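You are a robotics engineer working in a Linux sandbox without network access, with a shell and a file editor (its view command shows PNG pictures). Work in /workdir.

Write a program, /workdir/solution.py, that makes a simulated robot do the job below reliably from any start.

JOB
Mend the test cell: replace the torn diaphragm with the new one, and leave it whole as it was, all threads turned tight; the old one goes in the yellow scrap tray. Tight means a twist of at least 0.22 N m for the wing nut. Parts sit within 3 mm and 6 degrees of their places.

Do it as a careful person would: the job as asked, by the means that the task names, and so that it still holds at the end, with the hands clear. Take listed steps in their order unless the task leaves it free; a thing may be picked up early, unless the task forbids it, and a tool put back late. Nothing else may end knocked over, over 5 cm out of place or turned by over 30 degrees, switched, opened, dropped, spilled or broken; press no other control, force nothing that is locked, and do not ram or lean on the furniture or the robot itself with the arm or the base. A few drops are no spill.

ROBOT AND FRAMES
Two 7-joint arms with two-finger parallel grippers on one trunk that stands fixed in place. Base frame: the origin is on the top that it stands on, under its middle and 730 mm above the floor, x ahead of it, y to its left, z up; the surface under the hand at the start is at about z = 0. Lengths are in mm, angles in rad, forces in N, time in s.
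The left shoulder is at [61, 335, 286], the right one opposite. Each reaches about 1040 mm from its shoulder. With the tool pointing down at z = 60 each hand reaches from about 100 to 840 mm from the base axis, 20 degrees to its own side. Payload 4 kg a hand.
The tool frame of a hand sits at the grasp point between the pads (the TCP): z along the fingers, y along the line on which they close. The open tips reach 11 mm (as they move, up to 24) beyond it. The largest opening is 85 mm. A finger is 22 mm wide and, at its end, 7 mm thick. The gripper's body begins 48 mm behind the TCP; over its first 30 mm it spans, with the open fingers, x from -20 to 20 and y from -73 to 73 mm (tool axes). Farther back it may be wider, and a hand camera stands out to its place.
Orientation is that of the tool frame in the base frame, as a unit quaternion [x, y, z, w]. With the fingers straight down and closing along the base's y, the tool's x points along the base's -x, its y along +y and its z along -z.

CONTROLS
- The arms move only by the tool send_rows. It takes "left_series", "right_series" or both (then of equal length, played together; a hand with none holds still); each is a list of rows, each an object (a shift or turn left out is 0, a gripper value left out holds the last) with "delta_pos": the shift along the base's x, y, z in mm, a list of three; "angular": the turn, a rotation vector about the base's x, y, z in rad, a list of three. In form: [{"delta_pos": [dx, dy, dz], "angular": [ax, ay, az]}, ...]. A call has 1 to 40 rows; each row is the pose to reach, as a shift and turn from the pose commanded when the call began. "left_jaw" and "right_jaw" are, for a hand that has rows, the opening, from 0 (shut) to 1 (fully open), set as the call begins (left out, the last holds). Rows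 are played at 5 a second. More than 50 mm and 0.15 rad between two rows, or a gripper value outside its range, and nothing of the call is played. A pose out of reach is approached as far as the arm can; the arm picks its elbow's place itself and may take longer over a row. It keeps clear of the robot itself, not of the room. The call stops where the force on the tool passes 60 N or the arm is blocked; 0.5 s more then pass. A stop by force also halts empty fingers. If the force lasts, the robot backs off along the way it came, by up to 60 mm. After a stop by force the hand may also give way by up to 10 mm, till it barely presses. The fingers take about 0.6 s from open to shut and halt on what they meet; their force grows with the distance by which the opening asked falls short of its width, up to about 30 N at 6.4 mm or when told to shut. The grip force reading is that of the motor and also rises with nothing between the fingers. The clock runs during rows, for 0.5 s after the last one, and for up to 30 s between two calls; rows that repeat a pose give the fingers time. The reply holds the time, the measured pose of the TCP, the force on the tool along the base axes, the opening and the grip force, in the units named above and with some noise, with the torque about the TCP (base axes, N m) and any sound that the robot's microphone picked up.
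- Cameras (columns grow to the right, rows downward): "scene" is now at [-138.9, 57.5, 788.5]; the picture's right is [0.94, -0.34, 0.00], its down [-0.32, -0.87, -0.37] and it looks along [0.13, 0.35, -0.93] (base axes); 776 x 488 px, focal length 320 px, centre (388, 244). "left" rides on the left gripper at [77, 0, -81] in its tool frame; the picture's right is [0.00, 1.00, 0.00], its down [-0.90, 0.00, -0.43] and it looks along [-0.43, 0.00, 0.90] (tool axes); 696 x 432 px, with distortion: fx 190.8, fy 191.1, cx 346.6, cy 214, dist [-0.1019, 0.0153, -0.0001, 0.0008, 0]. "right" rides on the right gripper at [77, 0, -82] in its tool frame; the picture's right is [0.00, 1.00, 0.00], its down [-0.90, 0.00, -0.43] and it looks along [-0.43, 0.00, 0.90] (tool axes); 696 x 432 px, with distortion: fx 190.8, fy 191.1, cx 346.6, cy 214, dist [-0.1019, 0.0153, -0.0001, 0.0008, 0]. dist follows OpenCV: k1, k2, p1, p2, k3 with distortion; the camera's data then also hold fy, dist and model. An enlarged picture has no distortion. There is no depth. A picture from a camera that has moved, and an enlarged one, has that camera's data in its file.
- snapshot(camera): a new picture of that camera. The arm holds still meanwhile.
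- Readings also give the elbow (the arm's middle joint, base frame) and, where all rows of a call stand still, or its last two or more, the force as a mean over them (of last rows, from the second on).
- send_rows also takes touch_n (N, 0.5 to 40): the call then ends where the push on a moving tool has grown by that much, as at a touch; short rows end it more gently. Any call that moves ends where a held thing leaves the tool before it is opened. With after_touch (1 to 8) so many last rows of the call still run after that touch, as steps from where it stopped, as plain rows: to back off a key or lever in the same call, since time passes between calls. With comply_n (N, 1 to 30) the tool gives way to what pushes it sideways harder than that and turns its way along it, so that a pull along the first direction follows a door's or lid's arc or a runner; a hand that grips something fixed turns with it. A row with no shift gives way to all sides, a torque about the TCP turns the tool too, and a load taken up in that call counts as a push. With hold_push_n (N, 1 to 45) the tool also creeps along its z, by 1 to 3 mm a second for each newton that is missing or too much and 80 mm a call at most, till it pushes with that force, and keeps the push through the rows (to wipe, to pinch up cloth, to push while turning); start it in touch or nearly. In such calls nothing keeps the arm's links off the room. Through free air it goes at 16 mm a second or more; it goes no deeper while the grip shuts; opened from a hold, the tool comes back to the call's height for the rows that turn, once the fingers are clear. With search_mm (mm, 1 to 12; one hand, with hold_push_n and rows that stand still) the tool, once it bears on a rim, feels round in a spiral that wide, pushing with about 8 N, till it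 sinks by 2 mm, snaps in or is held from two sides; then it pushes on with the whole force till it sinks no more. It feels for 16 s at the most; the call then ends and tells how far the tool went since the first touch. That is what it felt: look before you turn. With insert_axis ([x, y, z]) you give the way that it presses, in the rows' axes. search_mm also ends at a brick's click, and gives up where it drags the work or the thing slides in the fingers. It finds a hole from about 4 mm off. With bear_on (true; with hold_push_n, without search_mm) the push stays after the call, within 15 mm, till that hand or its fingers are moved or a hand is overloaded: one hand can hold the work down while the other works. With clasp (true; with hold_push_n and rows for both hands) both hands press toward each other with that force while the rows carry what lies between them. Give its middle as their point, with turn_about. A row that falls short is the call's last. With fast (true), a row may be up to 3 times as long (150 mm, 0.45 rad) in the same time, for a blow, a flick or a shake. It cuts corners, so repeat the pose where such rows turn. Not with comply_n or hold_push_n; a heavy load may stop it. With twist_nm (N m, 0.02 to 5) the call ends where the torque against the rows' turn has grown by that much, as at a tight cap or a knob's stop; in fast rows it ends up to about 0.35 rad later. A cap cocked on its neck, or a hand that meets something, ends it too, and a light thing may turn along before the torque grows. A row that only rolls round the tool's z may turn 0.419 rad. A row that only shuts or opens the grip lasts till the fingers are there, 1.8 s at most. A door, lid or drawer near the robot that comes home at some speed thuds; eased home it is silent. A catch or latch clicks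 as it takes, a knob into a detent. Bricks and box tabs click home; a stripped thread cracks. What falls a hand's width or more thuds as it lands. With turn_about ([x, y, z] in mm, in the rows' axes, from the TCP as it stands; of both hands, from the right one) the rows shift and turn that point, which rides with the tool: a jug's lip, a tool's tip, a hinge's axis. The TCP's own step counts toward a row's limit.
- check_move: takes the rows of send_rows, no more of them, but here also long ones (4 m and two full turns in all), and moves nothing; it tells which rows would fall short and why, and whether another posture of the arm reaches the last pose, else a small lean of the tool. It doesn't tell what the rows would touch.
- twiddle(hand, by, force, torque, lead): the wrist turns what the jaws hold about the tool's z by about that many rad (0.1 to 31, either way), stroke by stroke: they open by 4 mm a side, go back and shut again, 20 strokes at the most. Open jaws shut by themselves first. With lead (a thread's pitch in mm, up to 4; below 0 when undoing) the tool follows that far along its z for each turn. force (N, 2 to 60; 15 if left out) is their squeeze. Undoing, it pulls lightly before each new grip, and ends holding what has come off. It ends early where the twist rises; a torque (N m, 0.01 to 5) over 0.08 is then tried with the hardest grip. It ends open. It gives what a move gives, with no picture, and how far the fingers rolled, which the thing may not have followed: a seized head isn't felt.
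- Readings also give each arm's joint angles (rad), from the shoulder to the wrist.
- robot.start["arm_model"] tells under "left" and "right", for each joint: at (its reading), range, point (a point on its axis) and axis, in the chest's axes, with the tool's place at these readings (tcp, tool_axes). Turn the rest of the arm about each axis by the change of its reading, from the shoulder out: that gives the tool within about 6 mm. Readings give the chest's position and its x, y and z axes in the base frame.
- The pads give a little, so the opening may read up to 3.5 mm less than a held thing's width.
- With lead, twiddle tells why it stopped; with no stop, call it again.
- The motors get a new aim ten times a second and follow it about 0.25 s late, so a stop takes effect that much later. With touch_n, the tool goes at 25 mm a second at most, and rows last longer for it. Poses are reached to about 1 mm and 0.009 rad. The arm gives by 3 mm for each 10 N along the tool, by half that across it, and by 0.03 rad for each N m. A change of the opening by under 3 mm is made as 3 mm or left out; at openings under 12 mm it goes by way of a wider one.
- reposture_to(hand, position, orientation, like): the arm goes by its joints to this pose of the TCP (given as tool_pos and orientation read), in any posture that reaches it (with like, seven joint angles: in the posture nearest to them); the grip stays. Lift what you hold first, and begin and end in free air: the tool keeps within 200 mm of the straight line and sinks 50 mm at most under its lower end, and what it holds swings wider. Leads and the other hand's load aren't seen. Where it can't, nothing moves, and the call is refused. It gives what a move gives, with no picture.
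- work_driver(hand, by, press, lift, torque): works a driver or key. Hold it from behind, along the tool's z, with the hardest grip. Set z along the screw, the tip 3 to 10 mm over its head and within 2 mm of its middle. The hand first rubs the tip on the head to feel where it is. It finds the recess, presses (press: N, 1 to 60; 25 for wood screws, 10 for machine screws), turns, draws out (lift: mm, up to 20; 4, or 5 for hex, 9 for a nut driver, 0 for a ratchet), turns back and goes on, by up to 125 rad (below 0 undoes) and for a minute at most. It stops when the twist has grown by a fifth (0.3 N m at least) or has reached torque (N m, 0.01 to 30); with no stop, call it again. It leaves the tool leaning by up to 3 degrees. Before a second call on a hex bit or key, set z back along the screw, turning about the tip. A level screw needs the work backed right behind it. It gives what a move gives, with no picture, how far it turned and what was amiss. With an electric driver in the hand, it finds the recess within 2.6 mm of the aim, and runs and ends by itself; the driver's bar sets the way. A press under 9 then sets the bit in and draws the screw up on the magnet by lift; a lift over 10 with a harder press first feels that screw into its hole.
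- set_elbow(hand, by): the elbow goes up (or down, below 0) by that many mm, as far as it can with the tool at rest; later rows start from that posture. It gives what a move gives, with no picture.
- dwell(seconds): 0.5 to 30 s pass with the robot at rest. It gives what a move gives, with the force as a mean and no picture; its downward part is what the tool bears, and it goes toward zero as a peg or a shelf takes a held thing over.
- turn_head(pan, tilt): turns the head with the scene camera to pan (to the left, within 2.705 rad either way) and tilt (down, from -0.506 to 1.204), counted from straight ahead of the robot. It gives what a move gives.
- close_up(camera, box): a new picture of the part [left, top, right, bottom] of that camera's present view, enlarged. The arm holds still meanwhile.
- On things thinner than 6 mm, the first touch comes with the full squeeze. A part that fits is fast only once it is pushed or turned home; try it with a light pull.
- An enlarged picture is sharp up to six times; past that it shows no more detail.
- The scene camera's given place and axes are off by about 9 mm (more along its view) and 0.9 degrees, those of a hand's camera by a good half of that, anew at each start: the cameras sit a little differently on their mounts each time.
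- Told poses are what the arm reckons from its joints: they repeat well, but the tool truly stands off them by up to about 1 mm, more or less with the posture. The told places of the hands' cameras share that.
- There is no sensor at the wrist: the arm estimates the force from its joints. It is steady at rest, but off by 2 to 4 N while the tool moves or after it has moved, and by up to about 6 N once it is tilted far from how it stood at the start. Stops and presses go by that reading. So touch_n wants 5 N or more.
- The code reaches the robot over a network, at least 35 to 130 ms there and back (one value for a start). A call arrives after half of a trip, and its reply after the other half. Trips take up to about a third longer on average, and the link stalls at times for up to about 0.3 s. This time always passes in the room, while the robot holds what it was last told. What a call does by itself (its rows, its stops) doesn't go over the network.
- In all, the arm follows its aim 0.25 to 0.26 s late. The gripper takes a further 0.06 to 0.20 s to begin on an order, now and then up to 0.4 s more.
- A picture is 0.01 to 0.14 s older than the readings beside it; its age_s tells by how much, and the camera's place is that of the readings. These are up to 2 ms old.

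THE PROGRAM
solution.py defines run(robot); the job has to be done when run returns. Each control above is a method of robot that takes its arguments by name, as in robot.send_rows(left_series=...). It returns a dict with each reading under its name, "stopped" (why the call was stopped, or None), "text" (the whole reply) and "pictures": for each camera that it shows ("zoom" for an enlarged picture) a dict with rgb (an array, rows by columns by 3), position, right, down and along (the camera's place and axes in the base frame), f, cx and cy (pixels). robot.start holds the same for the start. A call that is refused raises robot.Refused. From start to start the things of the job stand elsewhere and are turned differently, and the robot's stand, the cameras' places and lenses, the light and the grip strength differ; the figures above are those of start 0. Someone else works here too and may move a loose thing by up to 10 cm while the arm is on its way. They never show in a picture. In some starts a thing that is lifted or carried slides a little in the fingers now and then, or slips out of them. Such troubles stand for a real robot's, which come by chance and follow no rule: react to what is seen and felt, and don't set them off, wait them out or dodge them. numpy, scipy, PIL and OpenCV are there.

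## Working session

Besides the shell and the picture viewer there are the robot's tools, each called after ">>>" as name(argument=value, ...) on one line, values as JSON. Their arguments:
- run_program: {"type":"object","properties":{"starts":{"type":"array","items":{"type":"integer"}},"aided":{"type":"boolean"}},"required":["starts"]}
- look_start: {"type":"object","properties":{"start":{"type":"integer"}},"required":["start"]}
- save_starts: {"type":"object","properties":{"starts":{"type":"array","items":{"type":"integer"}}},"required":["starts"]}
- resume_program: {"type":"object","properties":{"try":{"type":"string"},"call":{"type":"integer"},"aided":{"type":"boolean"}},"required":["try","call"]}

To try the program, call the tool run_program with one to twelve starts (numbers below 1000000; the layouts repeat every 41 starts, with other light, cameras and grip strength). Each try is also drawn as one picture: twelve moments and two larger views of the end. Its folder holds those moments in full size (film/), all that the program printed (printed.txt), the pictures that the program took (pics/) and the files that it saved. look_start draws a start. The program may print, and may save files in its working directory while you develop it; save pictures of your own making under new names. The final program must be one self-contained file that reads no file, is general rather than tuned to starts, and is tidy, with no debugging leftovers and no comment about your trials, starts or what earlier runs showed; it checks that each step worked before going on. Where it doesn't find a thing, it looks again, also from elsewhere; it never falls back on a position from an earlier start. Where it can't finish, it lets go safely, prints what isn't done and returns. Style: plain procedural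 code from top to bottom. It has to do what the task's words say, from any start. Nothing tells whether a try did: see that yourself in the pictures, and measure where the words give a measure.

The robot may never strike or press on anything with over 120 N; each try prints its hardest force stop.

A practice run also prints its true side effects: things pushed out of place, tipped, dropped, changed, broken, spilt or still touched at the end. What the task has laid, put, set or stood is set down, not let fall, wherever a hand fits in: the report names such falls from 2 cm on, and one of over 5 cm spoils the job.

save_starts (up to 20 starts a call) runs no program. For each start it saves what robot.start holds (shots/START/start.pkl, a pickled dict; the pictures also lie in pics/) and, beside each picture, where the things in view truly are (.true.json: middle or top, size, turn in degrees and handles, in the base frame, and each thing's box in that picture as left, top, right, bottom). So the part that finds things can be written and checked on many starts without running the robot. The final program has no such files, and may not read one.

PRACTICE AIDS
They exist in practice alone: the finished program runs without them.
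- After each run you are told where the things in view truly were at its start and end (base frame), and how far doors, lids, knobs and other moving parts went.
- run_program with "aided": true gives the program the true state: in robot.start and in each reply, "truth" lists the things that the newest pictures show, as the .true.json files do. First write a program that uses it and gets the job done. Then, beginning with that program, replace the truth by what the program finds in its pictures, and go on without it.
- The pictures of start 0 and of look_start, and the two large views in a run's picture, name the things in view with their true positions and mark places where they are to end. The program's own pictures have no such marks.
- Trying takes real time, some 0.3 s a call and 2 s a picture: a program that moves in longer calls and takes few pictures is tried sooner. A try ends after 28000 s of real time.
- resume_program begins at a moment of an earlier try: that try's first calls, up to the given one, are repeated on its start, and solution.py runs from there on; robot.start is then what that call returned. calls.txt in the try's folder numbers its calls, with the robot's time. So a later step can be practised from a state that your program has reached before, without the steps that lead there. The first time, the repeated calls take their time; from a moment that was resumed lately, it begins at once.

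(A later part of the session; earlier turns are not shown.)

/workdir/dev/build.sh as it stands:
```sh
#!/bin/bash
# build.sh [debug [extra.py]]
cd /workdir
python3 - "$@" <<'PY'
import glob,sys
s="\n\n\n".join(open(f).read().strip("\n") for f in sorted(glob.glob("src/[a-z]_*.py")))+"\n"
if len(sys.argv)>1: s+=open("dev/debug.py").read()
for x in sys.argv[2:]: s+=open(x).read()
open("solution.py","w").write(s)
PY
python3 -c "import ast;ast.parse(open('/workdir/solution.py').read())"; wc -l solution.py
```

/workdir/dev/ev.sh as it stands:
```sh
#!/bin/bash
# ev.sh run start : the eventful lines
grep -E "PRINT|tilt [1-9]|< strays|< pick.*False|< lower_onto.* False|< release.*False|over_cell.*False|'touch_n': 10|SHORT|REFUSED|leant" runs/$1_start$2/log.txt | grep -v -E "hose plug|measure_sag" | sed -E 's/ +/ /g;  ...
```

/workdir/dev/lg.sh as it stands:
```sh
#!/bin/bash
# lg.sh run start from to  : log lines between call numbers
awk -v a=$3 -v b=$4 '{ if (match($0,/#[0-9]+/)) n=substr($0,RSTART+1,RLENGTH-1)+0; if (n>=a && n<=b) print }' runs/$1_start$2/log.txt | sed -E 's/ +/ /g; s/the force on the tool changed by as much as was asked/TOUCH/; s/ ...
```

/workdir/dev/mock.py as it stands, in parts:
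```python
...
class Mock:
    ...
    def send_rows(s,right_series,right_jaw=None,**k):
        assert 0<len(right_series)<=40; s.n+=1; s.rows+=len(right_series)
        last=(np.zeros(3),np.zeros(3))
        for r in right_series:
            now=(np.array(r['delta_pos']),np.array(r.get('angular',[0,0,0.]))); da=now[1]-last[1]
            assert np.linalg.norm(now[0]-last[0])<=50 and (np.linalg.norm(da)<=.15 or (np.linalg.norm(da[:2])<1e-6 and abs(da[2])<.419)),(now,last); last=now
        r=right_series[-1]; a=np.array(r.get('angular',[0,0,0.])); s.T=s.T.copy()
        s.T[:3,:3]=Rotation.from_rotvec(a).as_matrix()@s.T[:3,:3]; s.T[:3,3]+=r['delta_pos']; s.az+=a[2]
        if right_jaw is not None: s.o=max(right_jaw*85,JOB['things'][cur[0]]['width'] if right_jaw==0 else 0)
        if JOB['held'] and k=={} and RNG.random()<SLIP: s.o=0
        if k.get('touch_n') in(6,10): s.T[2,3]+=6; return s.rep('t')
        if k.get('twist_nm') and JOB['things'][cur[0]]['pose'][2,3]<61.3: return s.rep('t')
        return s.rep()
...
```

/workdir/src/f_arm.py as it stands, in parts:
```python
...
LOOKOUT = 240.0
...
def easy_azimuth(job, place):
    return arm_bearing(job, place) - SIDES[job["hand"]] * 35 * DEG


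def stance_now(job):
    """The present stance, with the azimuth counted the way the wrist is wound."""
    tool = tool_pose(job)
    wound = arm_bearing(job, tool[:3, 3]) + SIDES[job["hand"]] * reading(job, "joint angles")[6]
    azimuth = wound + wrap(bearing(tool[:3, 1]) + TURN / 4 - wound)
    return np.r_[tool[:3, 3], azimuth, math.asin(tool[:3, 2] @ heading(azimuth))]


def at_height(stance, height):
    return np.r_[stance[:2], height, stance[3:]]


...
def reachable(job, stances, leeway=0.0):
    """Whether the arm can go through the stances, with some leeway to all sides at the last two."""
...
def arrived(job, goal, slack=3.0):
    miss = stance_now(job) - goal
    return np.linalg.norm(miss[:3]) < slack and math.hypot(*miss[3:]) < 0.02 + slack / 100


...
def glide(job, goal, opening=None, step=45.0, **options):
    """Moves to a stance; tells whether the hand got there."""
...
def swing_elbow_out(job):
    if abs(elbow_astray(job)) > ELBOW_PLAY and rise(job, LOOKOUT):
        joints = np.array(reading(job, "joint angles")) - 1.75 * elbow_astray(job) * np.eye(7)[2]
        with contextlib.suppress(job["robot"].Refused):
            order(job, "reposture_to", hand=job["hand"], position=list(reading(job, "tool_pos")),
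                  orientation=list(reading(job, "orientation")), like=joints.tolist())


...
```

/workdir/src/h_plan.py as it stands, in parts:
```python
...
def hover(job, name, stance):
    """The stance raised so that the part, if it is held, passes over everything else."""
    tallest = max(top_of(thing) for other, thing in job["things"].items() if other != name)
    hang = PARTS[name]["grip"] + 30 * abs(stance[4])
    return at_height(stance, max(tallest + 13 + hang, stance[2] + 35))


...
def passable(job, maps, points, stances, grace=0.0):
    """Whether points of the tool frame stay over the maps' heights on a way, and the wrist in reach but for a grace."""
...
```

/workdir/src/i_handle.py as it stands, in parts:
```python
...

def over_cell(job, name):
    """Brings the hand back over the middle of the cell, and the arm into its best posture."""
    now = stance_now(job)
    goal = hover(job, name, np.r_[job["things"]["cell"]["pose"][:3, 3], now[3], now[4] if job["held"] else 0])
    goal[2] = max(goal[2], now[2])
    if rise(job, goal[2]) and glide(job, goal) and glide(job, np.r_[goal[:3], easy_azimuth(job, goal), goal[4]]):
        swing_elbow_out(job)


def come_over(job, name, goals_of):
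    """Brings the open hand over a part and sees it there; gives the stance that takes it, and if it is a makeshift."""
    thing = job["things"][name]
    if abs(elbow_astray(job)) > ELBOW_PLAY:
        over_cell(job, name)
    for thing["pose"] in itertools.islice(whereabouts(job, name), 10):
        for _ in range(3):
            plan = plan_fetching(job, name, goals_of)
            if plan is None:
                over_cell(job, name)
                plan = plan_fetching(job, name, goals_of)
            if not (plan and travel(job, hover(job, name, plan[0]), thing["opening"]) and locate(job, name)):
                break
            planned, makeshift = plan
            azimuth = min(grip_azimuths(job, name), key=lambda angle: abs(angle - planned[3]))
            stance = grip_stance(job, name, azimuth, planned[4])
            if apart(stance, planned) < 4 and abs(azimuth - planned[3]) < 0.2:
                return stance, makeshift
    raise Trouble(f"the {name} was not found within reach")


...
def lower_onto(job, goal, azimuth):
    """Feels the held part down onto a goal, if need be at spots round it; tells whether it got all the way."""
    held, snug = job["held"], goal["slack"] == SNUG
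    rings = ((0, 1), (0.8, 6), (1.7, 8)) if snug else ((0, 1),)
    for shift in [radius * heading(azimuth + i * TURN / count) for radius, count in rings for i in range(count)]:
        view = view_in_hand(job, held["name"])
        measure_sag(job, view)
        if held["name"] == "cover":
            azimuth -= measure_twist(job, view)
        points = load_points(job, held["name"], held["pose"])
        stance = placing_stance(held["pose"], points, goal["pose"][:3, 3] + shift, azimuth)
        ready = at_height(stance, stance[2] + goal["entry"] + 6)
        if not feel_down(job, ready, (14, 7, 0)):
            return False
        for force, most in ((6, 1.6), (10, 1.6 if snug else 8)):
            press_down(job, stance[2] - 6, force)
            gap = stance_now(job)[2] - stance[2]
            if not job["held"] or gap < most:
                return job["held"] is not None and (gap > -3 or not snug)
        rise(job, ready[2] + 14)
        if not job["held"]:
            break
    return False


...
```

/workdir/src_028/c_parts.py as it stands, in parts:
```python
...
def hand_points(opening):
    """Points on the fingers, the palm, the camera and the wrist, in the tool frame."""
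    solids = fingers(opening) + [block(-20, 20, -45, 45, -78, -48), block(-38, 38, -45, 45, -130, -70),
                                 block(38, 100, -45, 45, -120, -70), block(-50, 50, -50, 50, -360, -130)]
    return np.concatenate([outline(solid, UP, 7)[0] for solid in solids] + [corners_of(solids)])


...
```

```bash
cd /workdir; python3 - <<'E'
def sub(f,a,b):
    f='src/'+f+'.py'; s=open(f).read(); assert s.count(a)==1,(f,a,s.count(a)); open(f,'w').write(s.replace(a,b))
sub('i_handle','''((6, 1.6), (10, 1.6 if snug else 8))''','''((6, 1.6), (14 if shift.any() else 10, 1.6 if snug else 8))''')
E
sed -i "s/'touch_n': 10|/'touch_n': 1[04]|/" dev/ev.sh; sed -i 's/in(6,10)/in(6,10,14)/' dev/mock.py
dev/build.sh debug; SLIP=0.02 MISS=0.1 python3 dev/mock.py 0 2>&1 | tail -20; grep -c -E "DEBUGERR|Traceback" /tmp/mk/log.txt
```

```text
1850 solution.py
The first wing nut has slipped out of the fingers.
The test cell is mended and the torn diaphragm lies in the tray.
0 468 85 3080 14.6
0
```

>>> run_program(starts=[59,60,61,62,63,64,65,66,68,69,82,80], aided=true)

```text
start 59: the program ran to its end; ended at 1151 s after 670 calls; force stops 0; side effects: none; picture: runs/030_start59/film.png
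truly, at the start (base frame, mm): new diaphragm middle [46.0, 163.0, 10.0], turned 98.0 degrees; clamp ring middle [226.0, 226.0, 46.0], turned -135.0 degrees; cell cover middle [226.0, 226.0, 72.0], turned -135.0 degrees; wing nut middle [274.0, 274.0, 75.0], turned -135.0 degrees; wing nut middle [178.0, 178.0, 75.0], turned -135.0 degrees; yellow scrap tray top [324.0, 359.0, 4.0], turned -45.0 degrees; leaflet middle [416.0, 16.0, 133.0], turned -125.0 degrees; air hose middle [459.0, 657.0, 3.0]; air hose middle [530.0, 587.0, 3.0]; hose plug middle [542.0, 708.0, 8.0], turned -19.0 degrees; hose plug middle [511.0, 740.0, 8.0], turned 122.0 degrees; hose plug middle [581.0, 669.0, 8.0], turned 103.0 degrees; hose plug middle [612.0, 638.0, 8.0], turned -32.0 degrees; scrap tray middle [324.0, 359.0, 14.0], turned -45.0 degrees
truly, at the end (base frame, mm): clamp ring middle [226.0, 227.0, 46.0], turned -135.0 degrees; cell cover middle [227.0, 227.0, 72.0], turned -135.0 degrees; wing nut middle [274.0, 274.0, 75.0], turned -21.0 degrees; wing nut middle [178.0, 178.0, 75.0], turned 42.0 degrees; torn diaphragm middle [324.0, 361.0, 14.0], turned -135.0 degrees; yellow scrap tray top [324.0, 359.0, 4.0], turned -45.0 degrees; leaflet middle [416.0, 16.0, 133.0], turned -125.0 degrees; scrap tray middle [324.0, 359.0, 14.0], turned -45.0 degrees; stud cap middle [-102.0, -42.0, 12.0], turned -133.0 degrees; blanking plug middle [-55.0, -89.0, 12.0], turned -146.0 degrees; stud cap middle [-148.0, 4.0, 12.0], turned -125.0 degrees; cable grommet middle [-194.0, 51.0, 15.0], turned -127.0 degrees
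The test cell is mended and the torn diaphragm lies in the tray.

start 60: the program ran to its end; ended at 1129 s after 650 calls; force stops 0; side effects: none; picture: runs/030_start60/film.png
truly, at the start (base frame, mm): new diaphragm middle [79.0, 93.0, 10.0], turned -33.0 degrees; clamp ring middle [226.0, 226.0, 46.0], turned -135.0 degrees; cell cover middle [226.0, 226.0, 72.0], turned -135.0 degrees; wing nut middle [274.0, 274.0, 75.0], turned -135.0 degrees; wing nut middle [178.0, 178.0, 75.0], turned -135.0 degrees; yellow scrap tray top [392.0, 350.0, 4.0], turned -135.0 degrees; leaflet middle [508.0, 119.0, 133.0], turned -123.0 degrees; air hose middle [530.0, 587.0, 3.0]; air hose middle [459.0, 657.0, 3.0]; scrap tray middle [392.0, 350.0, 14.0], turned -135.0 degrees; hose plug middle [581.0, 669.0, 8.0], turned 103.0 degrees; hose plug middle [542.0, 708.0, 8.0], turned -19.0 degrees; hose plug middle [612.0, 638.0, 8.0], turned -32.0 degrees; hose plug middle [511.0, 740.0, 8.0], turned 122.0 degrees
truly, at the end (base frame, mm): cell cover middle [226.0, 226.0, 72.0], turned -135.0 degrees; wing nut middle [274.0, 274.0, 75.0], turned -7.0 degrees; wing nut middle [178.0, 178.0, 75.0], turned 24.0 degrees; torn diaphragm middle [390.0, 335.0, 14.0], turned -119.0 degrees; yellow scrap tray top [393.0, 351.0, 4.0], turned -135.0 degrees; scrap tray middle [393.0, 351.0, 14.0], turned -135.0 degrees; leaflet middle [508.0, 119.0, 133.0], turned -123.0 degrees; stud cap middle [-102.0, -42.0, 12.0], turned -133.0 degrees; blanking plug middle [-55.0, -89.0, 12.0], turned -146.0 degrees; stud cap middle [-148.0, 4.0, 12.0], turned -125.0 degrees; cable grommet middle [-194.0, 51.0, 15.0], turned -127.0 degrees
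The test cell is mended and the torn diaphragm lies in the tray.

start 61: the program ran to its end; ended at 1101 s after 645 calls; force stops 0; side effects: none; picture: runs/030_start61/film.png
truly, at the start (base frame, mm): new diaphragm middle [8.0, 208.0, 10.0], turned 115.0 degrees; clamp ring middle [156.0, 156.0, 46.0], turned -135.0 degrees; cell cover middle [156.0, 156.0, 72.0], turned -135.0 degrees; wing nut middle [204.0, 204.0, 75.0], turned -135.0 degrees; wing nut middle [107.0, 107.0, 75.0], turned -135.0 degrees; yellow scrap tray top [322.0, 279.0, 4.0], turned -135.0 degrees; leaflet middle [350.0, 15.0, 133.0], turned -129.0 degrees; air hose middle [459.0, 516.0, 3.0]; air hose middle [388.0, 586.0, 3.0]; hose plug middle [511.0, 598.0, 8.0], turned 103.0 degrees; hose plug middle [542.0, 567.0, 8.0], turned -32.0 degrees; hose plug middle [471.0, 638.0, 8.0], turned -19.0 degrees; hose plug middle [440.0, 669.0, 8.0], turned 122.0 degrees; scrap tray middle [322.0, 279.0, 14.0], turned -135.0 degrees
truly, at the end (base frame, mm): cell cover middle [155.0, 155.0, 72.0], turned -135.0 degrees; wing nut middle [204.0, 204.0, 75.0], turned 168.0 degrees; wing nut middle [107.0, 107.0, 75.0], turned 18.0 degrees; torn diaphragm middle [322.0, 280.0, 14.0], turned -151.0 degrees; yellow scrap tray top [322.0, 279.0, 4.0], turned -135.0 degrees; leaflet middle [350.0, 15.0, 133.0], turned -129.0 degrees; scrap tray middle [322.0, 279.0, 14.0], turned -135.0 degrees; hose plug middle [440.0, 669.0, 8.0], turned 122.0 degrees; blanking plug middle [-126.0, -160.0, 12.0], turned -146.0 degrees; hose plug middle [471.0, 638.0, 8.0], turned -19.0 degrees; air hose middle [388.0, 586.0, 3.0]; hose plug middle [511.0, 598.0, 8.0], turned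 103.0 degrees
The test cell is mended and the torn diaphragm lies in the tray.

start 62: the program ran to its end; ended at 1127 s after 653 calls; force stops 0; side effects: none; picture: runs/030_start62/film.png
truly, at the start (base frame, mm): new diaphragm middle [133.0, 71.0, 10.0], turned -174.0 degrees; clamp ring middle [226.0, 226.0, 46.0], turned -135.0 degrees; cell cover middle [226.0, 226.0, 72.0], turned -135.0 degrees; wing nut middle [274.0, 274.0, 75.0], turned -135.0 degrees; wing nut middle [178.0, 178.0, 75.0], turned -135.0 degrees; yellow scrap tray top [392.0, 350.0, 4.0], turned -135.0 degrees; scrap tray middle [392.0, 350.0, 14.0], turned -135.0 degrees; leaflet middle [493.0, 99.0, 133.0], turned -150.0 degrees; air hose middle [530.0, 587.0, 3.0]; air hose middle [459.0, 657.0, 3.0]; hose plug middle [612.0, 638.0, 8.0], turned -32.0 degrees; hose plug middle [581.0, 669.0, 8.0], turned 103.0 degrees; hose plug middle [542.0, 708.0, 8.0], turned -19.0 degrees; hose plug middle [511.0, 740.0, 8.0], turned 122.0 degrees
truly, at the end (base frame, mm): cell cover middle [226.0, 225.0, 72.0], turned -135.0 degrees; wing nut middle [274.0, 274.0, 75.0], turned -3.0 degrees; wing nut middle [178.0, 178.0, 75.0], turned 35.0 degrees; torn diaphragm middle [390.0, 336.0, 14.0], turned -121.0 degrees; yellow scrap tray top [393.0, 350.0, 4.0], turned -135.0 degrees; leaflet middle [493.0, 99.0, 133.0], turned -150.0 degrees; scrap tray middle [393.0, 350.0, 14.0], turned -135.0 degrees; stud cap middle [-102.0, -42.0, 12.0], turned -133.0 degrees; stud cap middle [-148.0, 4.0, 12.0], turned -125.0 degrees; cable grommet middle [-194.0, 51.0, 15.0], turned -127.0 degrees
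The test cell is mended and the torn diaphragm lies in the tray.

start 63: the program ran to its end; ended at 1168 s after 667 calls; force stops 0; side effects: none; picture: runs/030_start63/film.png
truly, at the start (base frame, mm): new diaphragm middle [60.0, 89.0, 10.0], turned -154.0 degrees; clamp ring middle [226.0, 226.0, 46.0], turned -135.0 degrees; cell cover middle [226.0, 226.0, 72.0], turned -135.0 degrees; wing nut middle [274.0, 274.0, 75.0], turned -135.0 degrees; wing nut middle [178.0, 178.0, 75.0], turned -135.0 degrees; yellow scrap tray top [392.0, 350.0, 4.0], turned -135.0 degrees; leaflet middle [478.0, 56.0, 133.0], turned -145.0 degrees; air hose middle [459.0, 657.0, 3.0]; scrap tray middle [392.0, 350.0, 14.0], turned -135.0 degrees; air hose middle [530.0, 587.0, 3.0]; hose plug middle [542.0, 708.0, 8.0], turned -19.0 degrees; hose plug middle [511.0, 740.0, 8.0], turned 122.0 degrees
truly, at the end (base frame, mm): new diaphragm middle [226.0, 227.0, 45.0], turned -169.0 degrees; clamp ring middle [226.0, 226.0, 46.0], turned -135.0 degrees; cell cover middle [226.0, 226.0, 72.0], turned -135.0 degrees; wing nut middle [274.0, 274.0, 75.0], turned -22.0 degrees; wing nut middle [178.0, 178.0, 75.0], turned -34.0 degrees; torn diaphragm middle [390.0, 335.0, 14.0], turned -136.0 degrees; yellow scrap tray top [393.0, 350.0, 4.0], turned -135.0 degrees; leaflet middle [478.0, 56.0, 133.0], turned -145.0 degrees; scrap tray middle [393.0, 350.0, 14.0], turned -135.0 degrees; stud cap middle [-102.0, -42.0, 12.0], turned -133.0 degrees; blanking plug middle [-55.0, -89.0, 12.0], turned -146.0 degrees; stud cap middle [-148.0, 4.0, 12.0], turned -125.0 degrees; cable grommet middle [-194.0, 51.0, 15.0], turned -127.0 degrees
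The test cell is mended and the torn diaphragm lies in the tray.

start 64: the program ran to its end; ended at 1167 s after 652 calls; force stops 0; side effects: none; picture: runs/030_start64/film.png
truly, at the start (base frame, mm): new diaphragm middle [89.0, 58.0, 10.0], turned 39.0 degrees; clamp ring middle [156.0, 226.0, 46.0], turned -135.0 degrees; cell cover middle [156.0, 226.0, 72.0], turned -135.0 degrees; wing nut middle [204.0, 274.0, 75.0], turned -135.0 degrees; wing nut middle [107.0, 178.0, 75.0], turned -135.0 degrees; yellow scrap tray top [322.0, 350.0, 4.0], turned -135.0 degrees; leaflet middle [392.0, 83.0, 133.0], turned -122.0 degrees; air hose middle [459.0, 587.0, 3.0]; hose plug middle [542.0, 638.0, 8.0], turned -32.0 degrees; air hose middle [388.0, 657.0, 3.0]; hose plug middle [511.0, 669.0, 8.0], turned 103.0 degrees; hose plug middle [471.0, 708.0, 8.0], turned -19.0 degrees; hose plug middle [440.0, 740.0, 8.0], turned 122.0 degrees; scrap tray middle [322.0, 350.0, 14.0], turned -135.0 degrees
truly, at the end (base frame, mm): cell cover middle [155.0, 227.0, 72.0], turned -135.0 degrees; wing nut middle [204.0, 274.0, 75.0], turned -39.0 degrees; wing nut middle [107.0, 178.0, 75.0], turned -4.0 degrees; torn diaphragm middle [315.0, 321.0, 14.0], turned 180.0 degrees; yellow scrap tray top [322.0, 350.0, 4.0], turned -135.0 degrees; leaflet middle [392.0, 83.0, 133.0], turned -122.0 degrees; scrap tray middle [322.0, 350.0, 14.0], turned -135.0 degrees; stud cap middle [-172.0, -42.0, 12.0], turned -133.0 degrees; blanking plug middle [-126.0, -89.0, 12.0], turned -146.0 degrees; cable grommet middle [-265.0, 51.0, 15.0], turned -127.0 degrees
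The test cell is mended and the torn diaphragm lies in the tray.

start 65: the program ran to its end; ended at 1180 s after 672 calls; force stops 0; side effects: none; picture: runs/030_start65/film.png
truly, at the start (base frame, mm): new diaphragm middle [98.0, 94.0, 10.0], turned -70.0 degrees; clamp ring middle [226.0, 226.0, 46.0], turned -135.0 degrees; cell cover middle [226.0, 226.0, 72.0], turned -135.0 degrees; wing nut middle [274.0, 274.0, 75.0], turned -135.0 degrees; wing nut middle [178.0, 178.0, 75.0], turned -135.0 degrees; yellow scrap tray top [392.0, 350.0, 4.0], turned -135.0 degrees; leaflet middle [423.0, 70.0, 133.0], turned -136.0 degrees; scrap tray middle [392.0, 350.0, 14.0], turned -135.0 degrees; air hose middle [530.0, 587.0, 3.0]; air hose middle [459.0, 657.0, 3.0]
truly, at the end (base frame, mm): new diaphragm middle [226.0, 227.0, 45.0], turned -70.0 degrees; cell cover middle [226.0, 227.0, 72.0], turned -135.0 degrees; wing nut middle [274.0, 274.0, 75.0], turned -104.0 degrees; wing nut middle [178.0, 178.0, 75.0], turned -78.0 degrees; torn diaphragm middle [383.0, 342.0, 14.0], turned -121.0 degrees; yellow scrap tray top [393.0, 351.0, 4.0], turned -135.0 degrees; leaflet middle [423.0, 70.0, 133.0], turned -136.0 degrees; scrap tray middle [393.0, 351.0, 14.0], turned -135.0 degrees; stud cap middle [-102.0, -42.0, 12.0], turned -133.0 degrees; blanking plug middle [-55.0, -89.0, 12.0], turned -146.0 degrees; stud cap middle [-148.0, 4.0, 12.0], turned -125.0 degrees; cable grommet middle [-194.0, 51.0, 15.0], turned -127.0 degrees
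The test cell is mended and the torn diaphragm lies in the tray.

start 66: the program ran to its end; ended at 1184 s after 678 calls; force stops 0; side effects: none; picture: runs/030_start66/film.png
truly, at the start (base frame, mm): new diaphragm middle [88.0, 118.0, 10.0], turned 134.0 degrees; clamp ring middle [226.0, 226.0, 46.0], turned -135.0 degrees; cell cover middle [226.0, 226.0, 72.0], turned -135.0 degrees; wing nut middle [274.0, 274.0, 75.0], turned -135.0 degrees; wing nut middle [178.0, 178.0, 75.0], turned -135.0 degrees; yellow scrap tray top [392.0, 350.0, 4.0], turned -135.0 degrees; leaflet middle [485.0, 126.0, 133.0], turned -131.0 degrees; air hose middle [530.0, 587.0, 3.0]; air hose middle [459.0, 657.0, 3.0]; hose plug middle [581.0, 669.0, 8.0], turned 103.0 degrees; hose plug middle [542.0, 708.0, 8.0], turned -19.0 degrees; hose plug middle [612.0, 638.0, 8.0], turned -32.0 degrees; hose plug middle [511.0, 740.0, 8.0], turned 122.0 degrees; scrap tray middle [392.0, 350.0, 14.0], turned -135.0 degrees
truly, at the end (base frame, mm): cell cover middle [226.0, 226.0, 72.0], turned -135.0 degrees; wing nut middle [274.0, 274.0, 75.0], turned -39.0 degrees; wing nut middle [178.0, 178.0, 75.0], turned 53.0 degrees; torn diaphragm middle [390.0, 336.0, 14.0], turned -121.0 degrees; yellow scrap tray top [393.0, 350.0, 4.0], turned -135.0 degrees; leaflet middle [485.0, 126.0, 133.0], turned -131.0 degrees; scrap tray middle [393.0, 350.0, 14.0], turned -135.0 degrees; stud cap middle [-102.0, -42.0, 12.0], turned -133.0 degrees; blanking plug middle [-55.0, -89.0, 12.0], turned -146.0 degrees; stud cap middle [-148.0, 4.0, 12.0], turned -125.0 degrees; cable grommet middle [-194.0, 51.0, 15.0], turned -127.0 degrees
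The spring has slipped out of the fingers.
The test cell is mended and the torn diaphragm lies in the tray.

start 68: the program ran to its end; ended at 631 s after 1665 calls; force stops 0; side effects: none; picture: runs/030_start68/film.png
truly, at the start (base frame, mm): new diaphragm middle [22.0, 121.0, 10.0], turned 68.0 degrees; clamp ring middle [156.0, 226.0, 46.0], turned -135.0 degrees; cell cover middle [156.0, 226.0, 72.0], turned -135.0 degrees; wing nut middle [204.0, 274.0, 75.0], turned -135.0 degrees; wing nut middle [107.0, 178.0, 75.0], turned -135.0 degrees; yellow scrap tray top [283.0, 332.0, 4.0], turned 137.0 degrees; leaflet middle [445.0, 119.0, 133.0], turned -141.0 degrees; air hose middle [459.0, 587.0, 3.0]; hose plug middle [542.0, 638.0, 8.0], turned -32.0 degrees; hose plug middle [511.0, 669.0, 8.0], turned 103.0 degrees; air hose middle [388.0, 657.0, 3.0]; hose plug middle [471.0, 708.0, 8.0], turned -19.0 degrees; hose plug middle [440.0, 740.0, 8.0], turned 122.0 degrees; scrap tray middle [283.0, 332.0, 14.0], turned 137.0 degrees
truly, at the end (base frame, mm): new diaphragm middle [22.0, 121.0, 10.0], turned 68.0 degrees; clamp ring middle [156.0, 226.0, 46.0], turned -135.0 degrees; piston middle [156.0, 226.0, 53.0], turned -135.0 degrees; spring middle [371.0, 279.0, 15.0], turned -30.0 degrees; spring cap middle [159.0, -18.0, 8.0], turned 165.0 degrees; cell cover middle [-50.0, 178.0, 19.0], turned -135.0 degrees; wing nut middle [138.0, 109.0, 14.0], turned 150.0 degrees; wing nut middle [332.0, 248.0, 14.0], turned 120.0 degrees; torn diaphragm middle [156.0, 226.0, 46.0], turned -135.0 degrees; yellow scrap tray top [283.0, 332.0, 4.0], turned 137.0 degrees; scrap tray middle [283.0, 332.0, 14.0], turned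 137.0 degrees; leaflet middle [445.0, 119.0, 133.0], turned -141.0 degrees
Stopped: the piston was not found within reach. Not done: open the cell; put the torn diaphragm in the tray; fit the new diaphragm; put the cell together; tighten the wing nuts.

start 69: the program ran to its end; ended at 1147 s after 667 calls; force stops 0; side effects: none; picture: runs/030_start69/film.png
truly, at the start (base frame, mm): new diaphragm middle [65.0, 145.0, 10.0], turned -120.0 degrees; clamp ring middle [226.0, 226.0, 46.0], turned -135.0 degrees; cell cover middle [226.0, 226.0, 72.0], turned -135.0 degrees; wing nut middle [274.0, 274.0, 75.0], turned -135.0 degrees; wing nut middle [178.0, 178.0, 75.0], turned -135.0 degrees; yellow scrap tray top [392.0, 350.0, 4.0], turned -135.0 degrees; leaflet middle [488.0, 94.0, 133.0], turned -140.0 degrees; air hose middle [530.0, 587.0, 3.0]; air hose middle [459.0, 657.0, 3.0]; scrap tray middle [392.0, 350.0, 14.0], turned -135.0 degrees; hose plug middle [581.0, 669.0, 8.0], turned 103.0 degrees; hose plug middle [612.0, 638.0, 8.0], turned -32.0 degrees; hose plug middle [542.0, 708.0, 8.0], turned -19.0 degrees; hose plug middle [511.0, 740.0, 8.0], turned 122.0 degrees
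truly, at the end (base frame, mm): cell cover middle [226.0, 226.0, 72.0], turned -135.0 degrees; wing nut middle [274.0, 274.0, 75.0], turned -36.0 degrees; wing nut middle [178.0, 178.0, 75.0], turned 32.0 degrees; torn diaphragm middle [383.0, 340.0, 14.0], turned -119.0 degrees; yellow scrap tray top [393.0, 351.0, 4.0], turned -135.0 degrees; leaflet middle [488.0, 94.0, 133.0], turned -140.0 degrees; scrap tray middle [393.0, 351.0, 14.0], turned -135.0 degrees; stud cap middle [-102.0, -42.0, 12.0], turned -133.0 degrees; blanking plug middle [-55.0, -89.0, 12.0], turned -146.0 degrees
The test cell is mended and the torn diaphragm lies in the tray.

start 82: the program ran to its end; ended at 1120 s after 692 calls; force stops 0; side effects: none; picture: runs/030_start82/film.png
truly, at the start (base frame, mm): new diaphragm middle [5.0, 247.0, 10.0], turned 50.0 degrees; clamp ring middle [85.0, 156.0, 46.0], turned -135.0 degrees; cell cover middle [85.0, 156.0, 72.0], turned -135.0 degrees; wing nut middle [133.0, 204.0, 75.0], turned -135.0 degrees; wing nut middle [37.0, 107.0, 75.0], turned -135.0 degrees; yellow scrap tray top [251.0, 279.0, 4.0], turned -135.0 degrees; leaflet middle [270.0, -27.0, 133.0], turned -131.0 degrees; air hose middle [388.0, 516.0, 3.0]; hose plug middle [471.0, 567.0, 8.0], turned -32.0 degrees; hose plug middle [440.0, 598.0, 8.0], turned 103.0 degrees; air hose middle [318.0, 586.0, 3.0]; hose plug middle [400.0, 638.0, 8.0], turned -19.0 degrees; hose plug middle [369.0, 669.0, 8.0], turned 122.0 degrees; scrap tray middle [251.0, 279.0, 14.0], turned -135.0 degrees
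truly, at the end (base frame, mm): cell cover middle [84.0, 156.0, 72.0], turned -135.0 degrees; wing nut middle [133.0, 204.0, 75.0], turned -55.0 degrees; wing nut middle [37.0, 107.0, 75.0], turned 26.0 degrees; torn diaphragm middle [254.0, 280.0, 14.0], turned -136.0 degrees; yellow scrap tray top [251.0, 279.0, 4.0], turned -135.0 degrees; leaflet middle [270.0, -27.0, 133.0], turned -131.0 degrees; scrap tray middle [251.0, 279.0, 14.0], turned -135.0 degrees; hose plug middle [400.0, 638.0, 8.0], turned -19.0 degrees; hose plug middle [440.0, 598.0, 8.0], turned 103.0 degrees; hose plug middle [369.0, 669.0, 8.0], turned 122.0 degrees; hose plug middle [471.0, 567.0, 8.0], turned -32.0 degrees; blanking plug middle [-197.0, -160.0, 12.0], turned -146.0 degrees; air hose middle [318.0, 586.0, 3.0]; air hose middle [388.0, 516.0, 3.0]; cable grommet middle [-336.0, -20.0, 15.0], turned -127.0 degrees
The test cell is mended and the torn diaphragm lies in the tray.

start 80: the program ran to its end; ended at 1194 s after 713 calls; force stops 0; side effects: none; picture: runs/030_start80/film.png
truly, at the start (base frame, mm): new diaphragm middle [258.0, -544.0, 10.0], turned -113.0 degrees; clamp ring middle [339.0, -481.0, 46.0], turned -45.0 degrees; cell cover middle [339.0, -481.0, 72.0], turned -45.0 degrees; wing nut middle [291.0, -433.0, 75.0], turned -45.0 degrees; wing nut middle [388.0, -529.0, 75.0], turned -45.0 degrees; yellow scrap tray top [216.0, -315.0, 4.0], turned -45.0 degrees; leaflet middle [415.0, -206.0, 133.0], turned -47.0 degrees; stud cap middle [608.0, -809.0, 12.0], turned -43.0 degrees; scrap tray middle [216.0, -315.0, 14.0], turned -45.0 degrees; blanking plug middle [655.0, -762.0, 12.0], turned -56.0 degrees; stud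 cap middle [562.0, -855.0, 12.0], turned -35.0 degrees; cable grommet middle [515.0, -901.0, 15.0], turned -37.0 degrees
truly, at the end (base frame, mm): clamp ring middle [340.0, -481.0, 46.0], turned -45.0 degrees; cell cover middle [340.0, -481.0, 72.0], turned -45.0 degrees; wing nut middle [291.0, -433.0, 75.0], turned -52.0 degrees; wing nut middle [388.0, -529.0, 75.0], turned 50.0 degrees; torn diaphragm middle [217.0, -315.0, 14.0], turned -135.0 degrees; yellow scrap tray top [216.0, -315.0, 4.0], turned -45.0 degrees; scrap tray middle [216.0, -315.0, 14.0], turned -45.0 degrees; leaflet middle [415.0, -206.0, 133.0], turned -47.0 degrees
The test cell is mended and the torn diaphragm lies in the tray.
```

```bash
cd /workdir; grep -v "^ *#" runs/030_start68/log.txt | sed -E 's/ +/ /g; s/np.float64//g; s/array//g' | grep -E "plan_taking|allot|PRINT|over_cell|piston|< bring" | cut -c1-300 | head -50; grep CHK runs/030_start68/log.txt | awk 'NR>30 && NR%60==0' | sed -E 's/ +/ /g' | cut -c1-230 | head -14; python3 dev/mp.py 030 68
```

```text
 > allot_parking [] #42
 < plan_taking ['cover'] #44 (([155.81, 226.48, 92. , 0.78, 0. ]), ([-49.39, 177.54, 39. , 0.78, 0. ])) checks 2 cpu 0.1
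 < plan_taking ['clamp ring'] #46 (([155.81, 226.48, 65. , 0.78, 0. ]), ([261.8 , 197.9 , 26. , 0.52, 0. ])) checks 2 cpu 0.1
 < plan_taking ['second wing nut'] #48 (([204.09, 274.5 , 99. , 0.78, 0. ]), ([137.81, 109.85, 38. , -0.53, 0. ])) checks 2 cpu 0.1
 < plan_taking ['first wing nut'] #50 (([107.52, 178.45, 99. , 0.78, 0. ]), ([332.64, 247.21, 38. , 2.09, 0. ])) checks 2 cpu 0.1
 < plan_taking ['piston'] #54 (([155.81, 226.48, 78.5 , 0.78, 0. ]), ([-66.84, 258.9 , 39.5 , -0.26, 0. ])) checks 4 cpu 0.1
 < plan_taking ['spring'] #56 (([155.81, 226.48, 80.5 , 0.78, 0. ]), ([371.62, 278.92, 35.5 , 2.09, 0. ])) checks 2 cpu 0.1
 < plan_taking ['spring cap'] #58 (([155.81, 226.48, 99.5 , 0.78, 0. ]), ([158.68, -17.48, 29.5 , -0.26, 0. ])) checks 2 cpu 0.1
 < allot_parking [] #58 False {'cover': (([-49., 178.]), 0), 'clamp ring': (([262., 198.]), 0), 'second wing nut': (([138., 110.]), 0), 'first wing nut': (([333., 247.]), 0), 'piston': (([-67., 259.]), 0), 'spring': (([372., 279.]), 0), 'spring cap': (([159., -17.]), 0)} MISSING [] checks 16 cpu 4.4
 < bring ['first wing nut', 'parking'] #132 [332.64 247.21 0. ] checks 1 cpu 0.6
 > over_cell ['second wing nut'] #135
 < over_cell ['second wing nut'] #136 False checks 0 cpu 0.0
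 < bring ['second wing nut', 'parking'] #215 [137.81 109.85 0. ] checks 1 cpu 0.6
 > over_cell ['cover'] #218
 < over_cell ['cover'] #222 False checks 0 cpu 0.0
 < plan_taking ['cover'] #224 (([155.81, 226.48, 92. , 0.78, 0. ]), ([-49.39, 177.54, 39. , 0.78, 0. ])) checks 2 cpu 0.1
 < bring ['cover', 'parking'] #239 [-49.39 177.54 0. ] checks 1 cpu 2.6
 < plan_taking ['spring cap'] #244 (([155.81, 226.48, 99.5 , 0.78, 0. ]), ([158.68, -17.48, 29.5 , -0.26, 0. ])) checks 2 cpu 0.1
 < bring ['spring cap', 'parking'] #261 [158.68 -17.48 0. ] checks 1 cpu 0.5
 < plan_taking ['spring'] #266 (([155.81, 226.48, 80.5 , 0.78, 0. ]), ([371.62, 278.92, 35.5 , 2.62, 0. ])) checks 2 cpu 0.1
 < bring ['spring', 'parking'] #282 [371.62 278.92 0. ] checks 1 cpu 0.3
 > carry ['piston', 'parking'] #285
 > pick ['piston', 'parking'] #285
 > over_cell ['piston'] #285
 < over_cell ['piston'] #286 False checks 0 cpu 0.0
 < plan_taking ['piston'] #506 False checks 220 cpu 2.1
 < plan_taking ['piston'] #836 False checks 330 cpu 3.6
 > over_cell ['piston'] #836
 < over_cell ['piston'] #837 False checks 0 cpu 0.0
 < plan_taking ['piston'] #1057 False checks 220 cpu 2.6
 < plan_taking ['piston'] #1387 False checks 330 cpu 4.1
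 PRINT Stopped: the piston was not found within reach. Not done: open the cell; put the torn diaphragm in the tray; fit the new diaphragm; put the cell together; tighten the wing nuts.
 #341 CHK 36 [154.04 227.25 125.69] az-45 lean8 right hand would fall short: row 1, 2, 3, 4, 5, 6, 7, 8, 9, 10, 11, 12, 13, 14, 15, 16, 17, 18, 19, 20, 21, 22, 23, 24, 25, 26, 27, 28, 29, 30, 31, 32, 33, 34, 35, 36 (row 1: the arm
 #401 CHK 24 [157.03 227.47 129.35] az75 lean15 right hand would fall short: row 1, 2, 3, 4, 5, 6, 7, 8, 9, 10, 11, 12, 13, 14, 15, 16, 17, 18, 19, 20, 21, 22, 23, 24 (row 1: the arm would meet the other arm; short by 9.0 mm and 0
 #461 CHK 37 [162.32 223.71 133.02] az-15 lean22 right hand would fall short: row 1, 2, 3, 4, 5, 6, 7, 8, 9, 10, 11, 12, 13, 14, 15, 16, 17, 18, 19, 20, 21, 22, 23, 24, 25, 26, 27, 28, 29, 30, 31, 32, 33, 34, 35, 36, 37 (row 1: th
 #521 CHK 26 [155.81 225.48 121.5 ] az60 lean0 right hand would fall short: row 2, 3, 4, 5, 6, 7, 8, 9, 10, 11, 12, 13, 14, 15, 16, 17, 18, 19, 20, 21, 22, 23, 24, 25, 26 (row 2: the arm would meet the other arm; short by 2.0 mm a
 #581 CHK 26 [157.07 227.64 125.69] az60 lean8 right hand would fall short: row 1, 2, 3, 4, 5, 6, 7, 8, 9, 10, 11, 12, 13, 14, 15, 16, 17, 18, 19, 20, 21, 22, 23, 24, 25, 26 (row 1: the arm would meet the other arm; short by 5.0 m
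 #641 CHK 28 [151.03 218.22 133.02] az45 lean22 right hand would fall short: row 1, 2 (row 1: the arm would meet the other arm; short by 13.0 mm and 0.0 rad; another posture of the arm reaches the last pose)
 #701 CHK 24 [153.6 217.32 136.16] az75 lean28 right hand would fall short: row 1 (row 1: the arm would meet the other arm; short by 16.0 mm and 0.0 rad; another posture of the arm reaches the last pose)
 #761 CHK 31 [163.61 229.96 137.21] az30 lean30 right hand would fall short: row 1, 2, 3, 4, 5, 6, 7, 8, 9, 10, 11, 12, 13, 14, 15, 16, 17, 18, 19, 20, 21, 22, 23, 24, 25, 26, 27, 28, 29, 30, 31 (row 1: the arm would meet the othe
 #821 CHK 33 [144.77 216.64 145.06] az30 lean45 right hand would fall short: row 1, 2 (row 1: the arm would meet the other arm; short by 24.0 mm and 0.0 rad; another posture of the arm reaches the last pose)
 #882 CHK 30 [153.64 224.23 125.69] az30 lean8 right hand would fall short: row 1, 2, 3, 4, 5, 6, 7, 8, 9, 10, 11, 12, 13, 14, 15, 16, 17, 18, 19, 20, 21, 22, 23, 24, 25, 26, 27, 28, 29, 30 (row 1: the arm would meet the other arm
 #942 CHK 34 [151.15 225.49 129.35] az-0 lean15 right hand would fall short: row 1, 2, 3, 4, 5, 6, 7, 8, 9, 10, 11, 12, 13, 14, 15, 16, 17, 18, 19, 20, 21, 22, 23, 24, 25, 26, 27, 28, 29, 30, 31, 32, 33, 34 (row 1: the arm would m
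 #1002 CHK 39 [161.64 219.59 133.02] az-30 lean22 right hand would fall short: row 1, 2, 3, 4, 5, 6, 7, 8, 9, 10, 11, 12, 13, 14, 15, 16, 17, 18, 19, 20, 21, 22, 23, 24, 25, 26, 27, 28, 29, 30, 31, 32, 33, 34, 35, 36, 37, 38, 39 (
 #1062 CHK 32 [155.81 222.98 121.5 ] az15 lean0 right hand would fall short: row 2, 3, 4, 5, 6, 7, 8, 9, 10, 11, 12, 13, 14, 15, 16, 17, 18, 19, 20, 21, 22, 23, 24, 25, 26, 27, 28, 29, 30, 31, 32 (row 2: the arm would meet the oth
 #1122 CHK 32 [158.23 223.62 125.69] az15 lean8 right hand would fall short: row 1, 2, 3, 4, 5, 6, 7, 8, 9, 10, 11, 12, 13, 14, 15, 16, 17, 18, 19, 20, 21, 22, 23, 24, 25, 26, 27, 28, 29, 30, 31, 32 (row 1: the arm would meet the 
[-264.19 -193.52    0.  ] [-264.19  646.48    0.  ] [ 575.81 -193.52    0.  ]
```

View /workdir/pics/m.png

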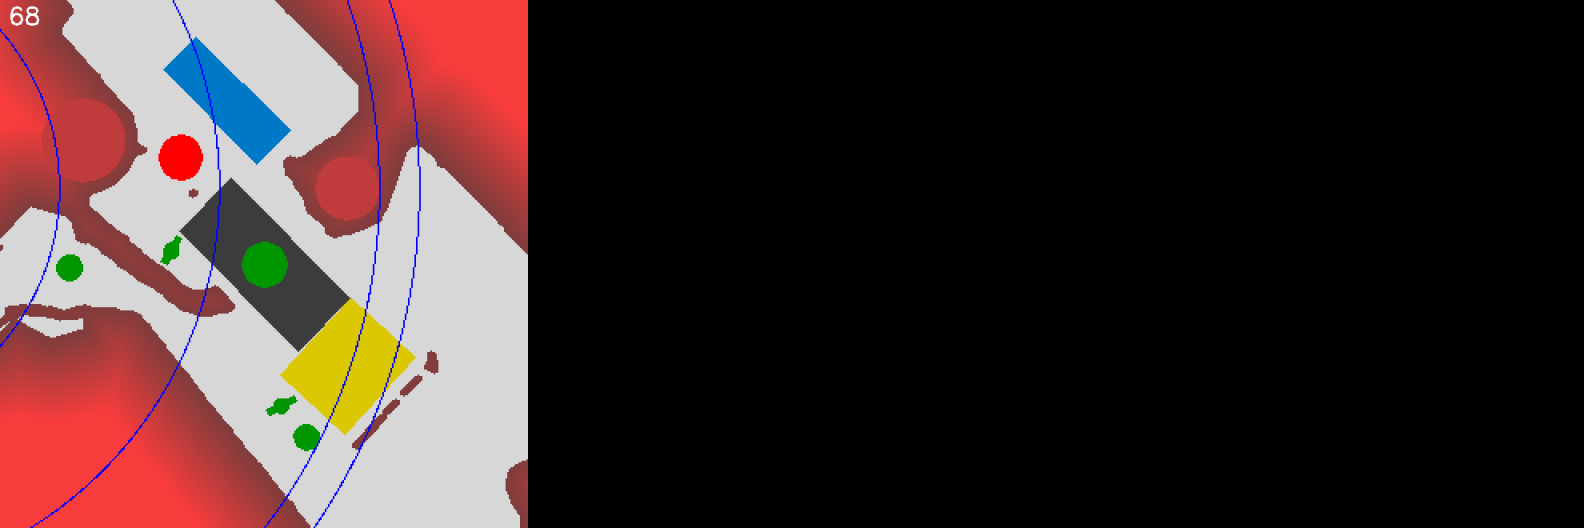

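```bash
cd /workdir; dev/lg.sh 030 68 264 288 330 | grep -v "'touch_n'" | cut -c1-300; dev/lg.sh 030 68 837 838 420
```

```text
 #264 TRUTH spring cap [159.0, -18.0, 8.0] yaw 165.0 tilt 0
 < locate ['spring cap'] #264 0.731 q [0.73, 0.2, 0.19] at [159.38 -17.29 0. ] err [0.38 0.71 0. ] yaw -14.9 true 165.0 tilt 0/0.0 cpu 0.2
 < release ['spring cap'] #264 True cpu 0.2
 < carry ['spring cap', 'parking'] #264 False checks 3 cpu 1.9
 > carry ['spring', 'parking'] #264
 > pick ['spring', 'parking'] #264
 < plan_taking ['spring'] #266 (([155.81, 226.48, 80.5 , 0.78, 0. ]), ([371.62, 278.92, 35.5 , 2.62, 0. ])) checks 2 cpu 0.1
 #267 send9 t501 [156. 227.5 117.3] az44.6 F [-0.1, -0.1, 1.3] Tz -0.07 o 50.4 e560 j3 -0.62 j7 -0.98 
 < locate ['spring'] #268 0.531 q [0.47, 0.49, 0.53, 0.55] at [155.34 226.19 45. ] err [-0.66 0.19 0. ] yaw 8.7 true -135.0 tilt 0/0.0 cpu 2.0
 #269 send1 t504 [155.9 226. 110.2] az45.0 F [-1.4, 0.5, 0.0] Tz -0.13 o 50.4 e559 j3 -0.62 j7 -0.98 
 #272 send3 t508 [155.6 225.6 79.6] az44.8 F [-2.1, -0.3, 1.4] Tz 0.18 o 32.1 e543 j3 -0.63 j7 -1.01 
 < note_grip ['spring'] #273 False in hand [ 0.3 -0. 34.6] n293 cpu 0.1
 #274 send1 t509 [155.5 225.6 118.3] az44.8 F [-1.7, 1.0, -1.1] Tz 0.06 o 32.1 e560 j3 -0.64 j7 -0.99 
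 < pick ['spring', 'parking'] #274 True checks 2 cpu 2.4
 > bring ['spring', 'parking'] #274
 #276 send15 t513 [371.7 278.9 118. ] az149.7 F [-2.0, 1.8, -0.6] Tz 0.16 o 32.1 e438 j3 -0.92 j7 1.24 
 #277 set_0 t515 [371.8 278.7 117.8] az149.8 F [-0.4, 2.0, -1.1] Tz -0.06 o 32.1 e470 j3 -0.38 j7 1.40 
 > lower_onto [] #277
 #278 TRUTH hose plug [542.0, 638.0, 8.0] yaw -32.0 tilt 90
 #278 TRUTH hose plug [511.0, 669.0, 8.0] yaw 103.0 tilt 90
 < measure_sag [] #278 False spring in hand [ 0.3 -0. 34.6] err [ 0.64 -0.2 0.2 ] yaw 113.8 true -30.0 tilt 0/0.2 cpu 0.1
 #279 send2 t516 [372.3 279.4 54.9] az149.8 F [-0.2, 0.3, -1.3] Tz 0.11 o 32.1 e448 j3 -0.37 j7 1.38 
 < lower_onto [] #282 True off goal [0. 0.24 0.1 ] cpu 0.1
 < bring ['spring', 'parking'] #282 [371.62 278.92 0. ] checks 1 cpu 0.3
 > release ['spring'] #282
 #283 send3 t522 [371.5 278.7 34.5] az149.7 F [-0.7, 2.0, -0.4] Tz 0.22 o 49.5 e438 j3 -0.37 j7 1.38 
 #284 send2 t523 [371.6 278.9 118.9] az149.8 F [-1.4, -1.1, -0.7] Tz 0.02 o 49.5 e474 j3 -0.38 j7 1.40 
 #285 TRUTH spring [371.0, 279.0, 15.0] yaw -30.0 tilt 0
 < locate ['spring'] #285 0.527 q [0.53, 0.52, 0.52] at [371.43 279.01 -0. ] err [ 0.43 0.01 -0. ] yaw -162.7 true -30.0 tilt 0/0.0 cpu 1.3
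 < release ['spring'] #285 True cpu 1.3
 < carry ['spring', 'parking'] #285 False checks 3 cpu 3.9
 > carry ['piston', 'parking'] #285
 > pick ['piston', 'parking'] #285
 > over_cell ['piston'] #285
 #286 send5 t526 [182.5 231.7 119.6] az150.0 F [-1.2, 1.5, 0.4] Tz 0.07 o 49.5 e569 j3 -0.40 j7 1.03 SHORT right hand out of reach, approached as far as the arm can: row 5 (row 5: the arm would meet the other arm; short by 28.0 mm and 0.0 rad)
 < over_cell ['piston'] #286 False cpu 0.0
 #287 CHK 28 [155.81 222.98 121.5 ] az45 lean0 right hand would fall short: row 2, 3, 4, 5, 6, 7, 8, 9, 10, 11, 12, 13, 14, 15, 16, 17, 18, 19, 20, 21, 22, 23, 24, 25, 26, 27, 28 (row 2: the arm would meet the other arm; short by 2.0 mm and 0.122 rad; another posture of the arm reaches the last pose
 #288 CHK 26 [155.81 222.98 121.5 ] az60 lean0 right hand would fall short: row 2, 3, 4, 5, 6, 7, 8, 9, 10, 11, 12, 13, 14, 15, 16, 17, 18, 19, 20, 21, 22, 23, 24, 25, 26 (row 2: the arm would meet the other arm; short by 2.0 mm and 0.105 rad; another posture of the arm reaches the last pose)
 #837 send1 t566 [183.3 231.9 119.9] az149.9 F [-1.4, 1.3, 0.8] Tz 0.01 o 49.5 e569 j3 -0.40 j7 1.03 SHORT right hand out of reach, approached as far as the arm can: row 1 (row 1: the arm would meet the other arm; short by 27.0 mm and 0.0 rad)
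 < over_cell ['piston'] #837 False cpu 0.0
 #838 CHK 28 [155.81 222.98 121.5 ] az45 lean0 right hand would fall short: row 2, 3, 4, 5, 6, 7, 8, 9, 10, 11, 12, 13, 14, 15, 16, 17, 18, 19, 20, 21, 22, 23, 24, 25, 26, 27, 28 (row 2: the arm would meet the other arm; short by 2.0 mm and 0.122 rad; another posture of the arm reaches the last pose)
```

```bash
cd /workdir; python3 - <<'E'
def sub(f,a,b):
    f='src/'+f+'.py'; s=open(f).read(); assert s.count(a)==1,(f,a,s.count(a)); open(f,'w').write(s.replace(a,b))
s=open('src/i_handle.py').read()
a=s[s.index('def over_cell'):s.index('def come_over')]
sub('i_handle',a,'''def over_cell(job, name):
    """Brings the hand back over the middle of the cell, and the arm into its best posture.

    The hand rolls after, on or before the way, whichever keeps it clear."""
    now, place, ways = stance_now(job), job["things"]["cell"]["pose"][:3, 3], []
    goal = hover(job, name, np.r_[place, easy_azimuth(job, place), now[4] if job["held"] else 0])
    for height in (max(goal[2], now[2]), LOOKOUT):
        start, end = at_height(now, height), at_height(goal, height)
        ways += [[start, corner, end] for corner in (np.r_[end[:3], now[3], end[4]], end, np.r_[start[:3], end[3:]])]
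    ways.sort(key=lambda way: not passable(job, [job["ground"]] * 2, hand_points(85), way))
    way = next((way for way in ways if reachable(job, way)), None)
    if way and all(arrived(job, stance) or glide(job, stance) for stance in way):
        swing_elbow_out(job)


''')
E
sed -i 's/|over_cell.\*False//' dev/ev.sh; for s in 59 60 61 62 63 64 65 66 69 82 80; do echo == $s $(grep -o "MISSING \[.*\]" runs/030_start$s/log.txt) chk $(grep -c CHK runs/030_start$s/log.txt); dev/ev.sh 030 $s | grep -v mended; done
```

```text
== 59 MISSING [] chk 8
 #414 send13 t659 [225.7 226.8 78.3] az45.6 F [0.3, 1.7, 3.4] Tz 0.27 o 21.5 e541 j3 -0.54 j7 -0.82 {'touch_n': 10} stopped in row 13 (right hand): TOUCH
== 60 MISSING [] chk 1
== 61 MISSING [] chk 6
== 62 MISSING [] chk 0
== 63 MISSING [] chk 0
== 64 MISSING [] chk 3
== 65 MISSING [] chk 4
== 66 MISSING [] chk 0
 PRINT The spring has slipped out of the fingers.
 < pick ['spring', 'parking'] #270 False checks 2 cpu 2.2
 < strays ['spring'] #276 True [([333., 290.])] cpu 0.2
== 69 MISSING [] chk 10
== 82 MISSING [] chk 45
== 80 MISSING [] chk 2
 #2 send3 t15 [536.1 -91.6 345.2] az180.0 F [0.4, -1.0, -1.9] Tz -0.19 o 85.3 e512 j3 0.13 j7 2.43 SHORT left hand out of reach, approached as far as the arm can: row 2 (row 2: joint 6 at it
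 < lower_onto [] #424 False off goal [ 0.74 -0.47 -5.5 ] cpu 0.1
 < pick ['piston', 'seat'] #447 False checks 2 cpu 0.6
 < strays ['piston'] #451 True [([ 275., -513.]), ([ 143., -530.]), ([ 186., -390.]), ([ 450., -648.])] cpu 0.2
```

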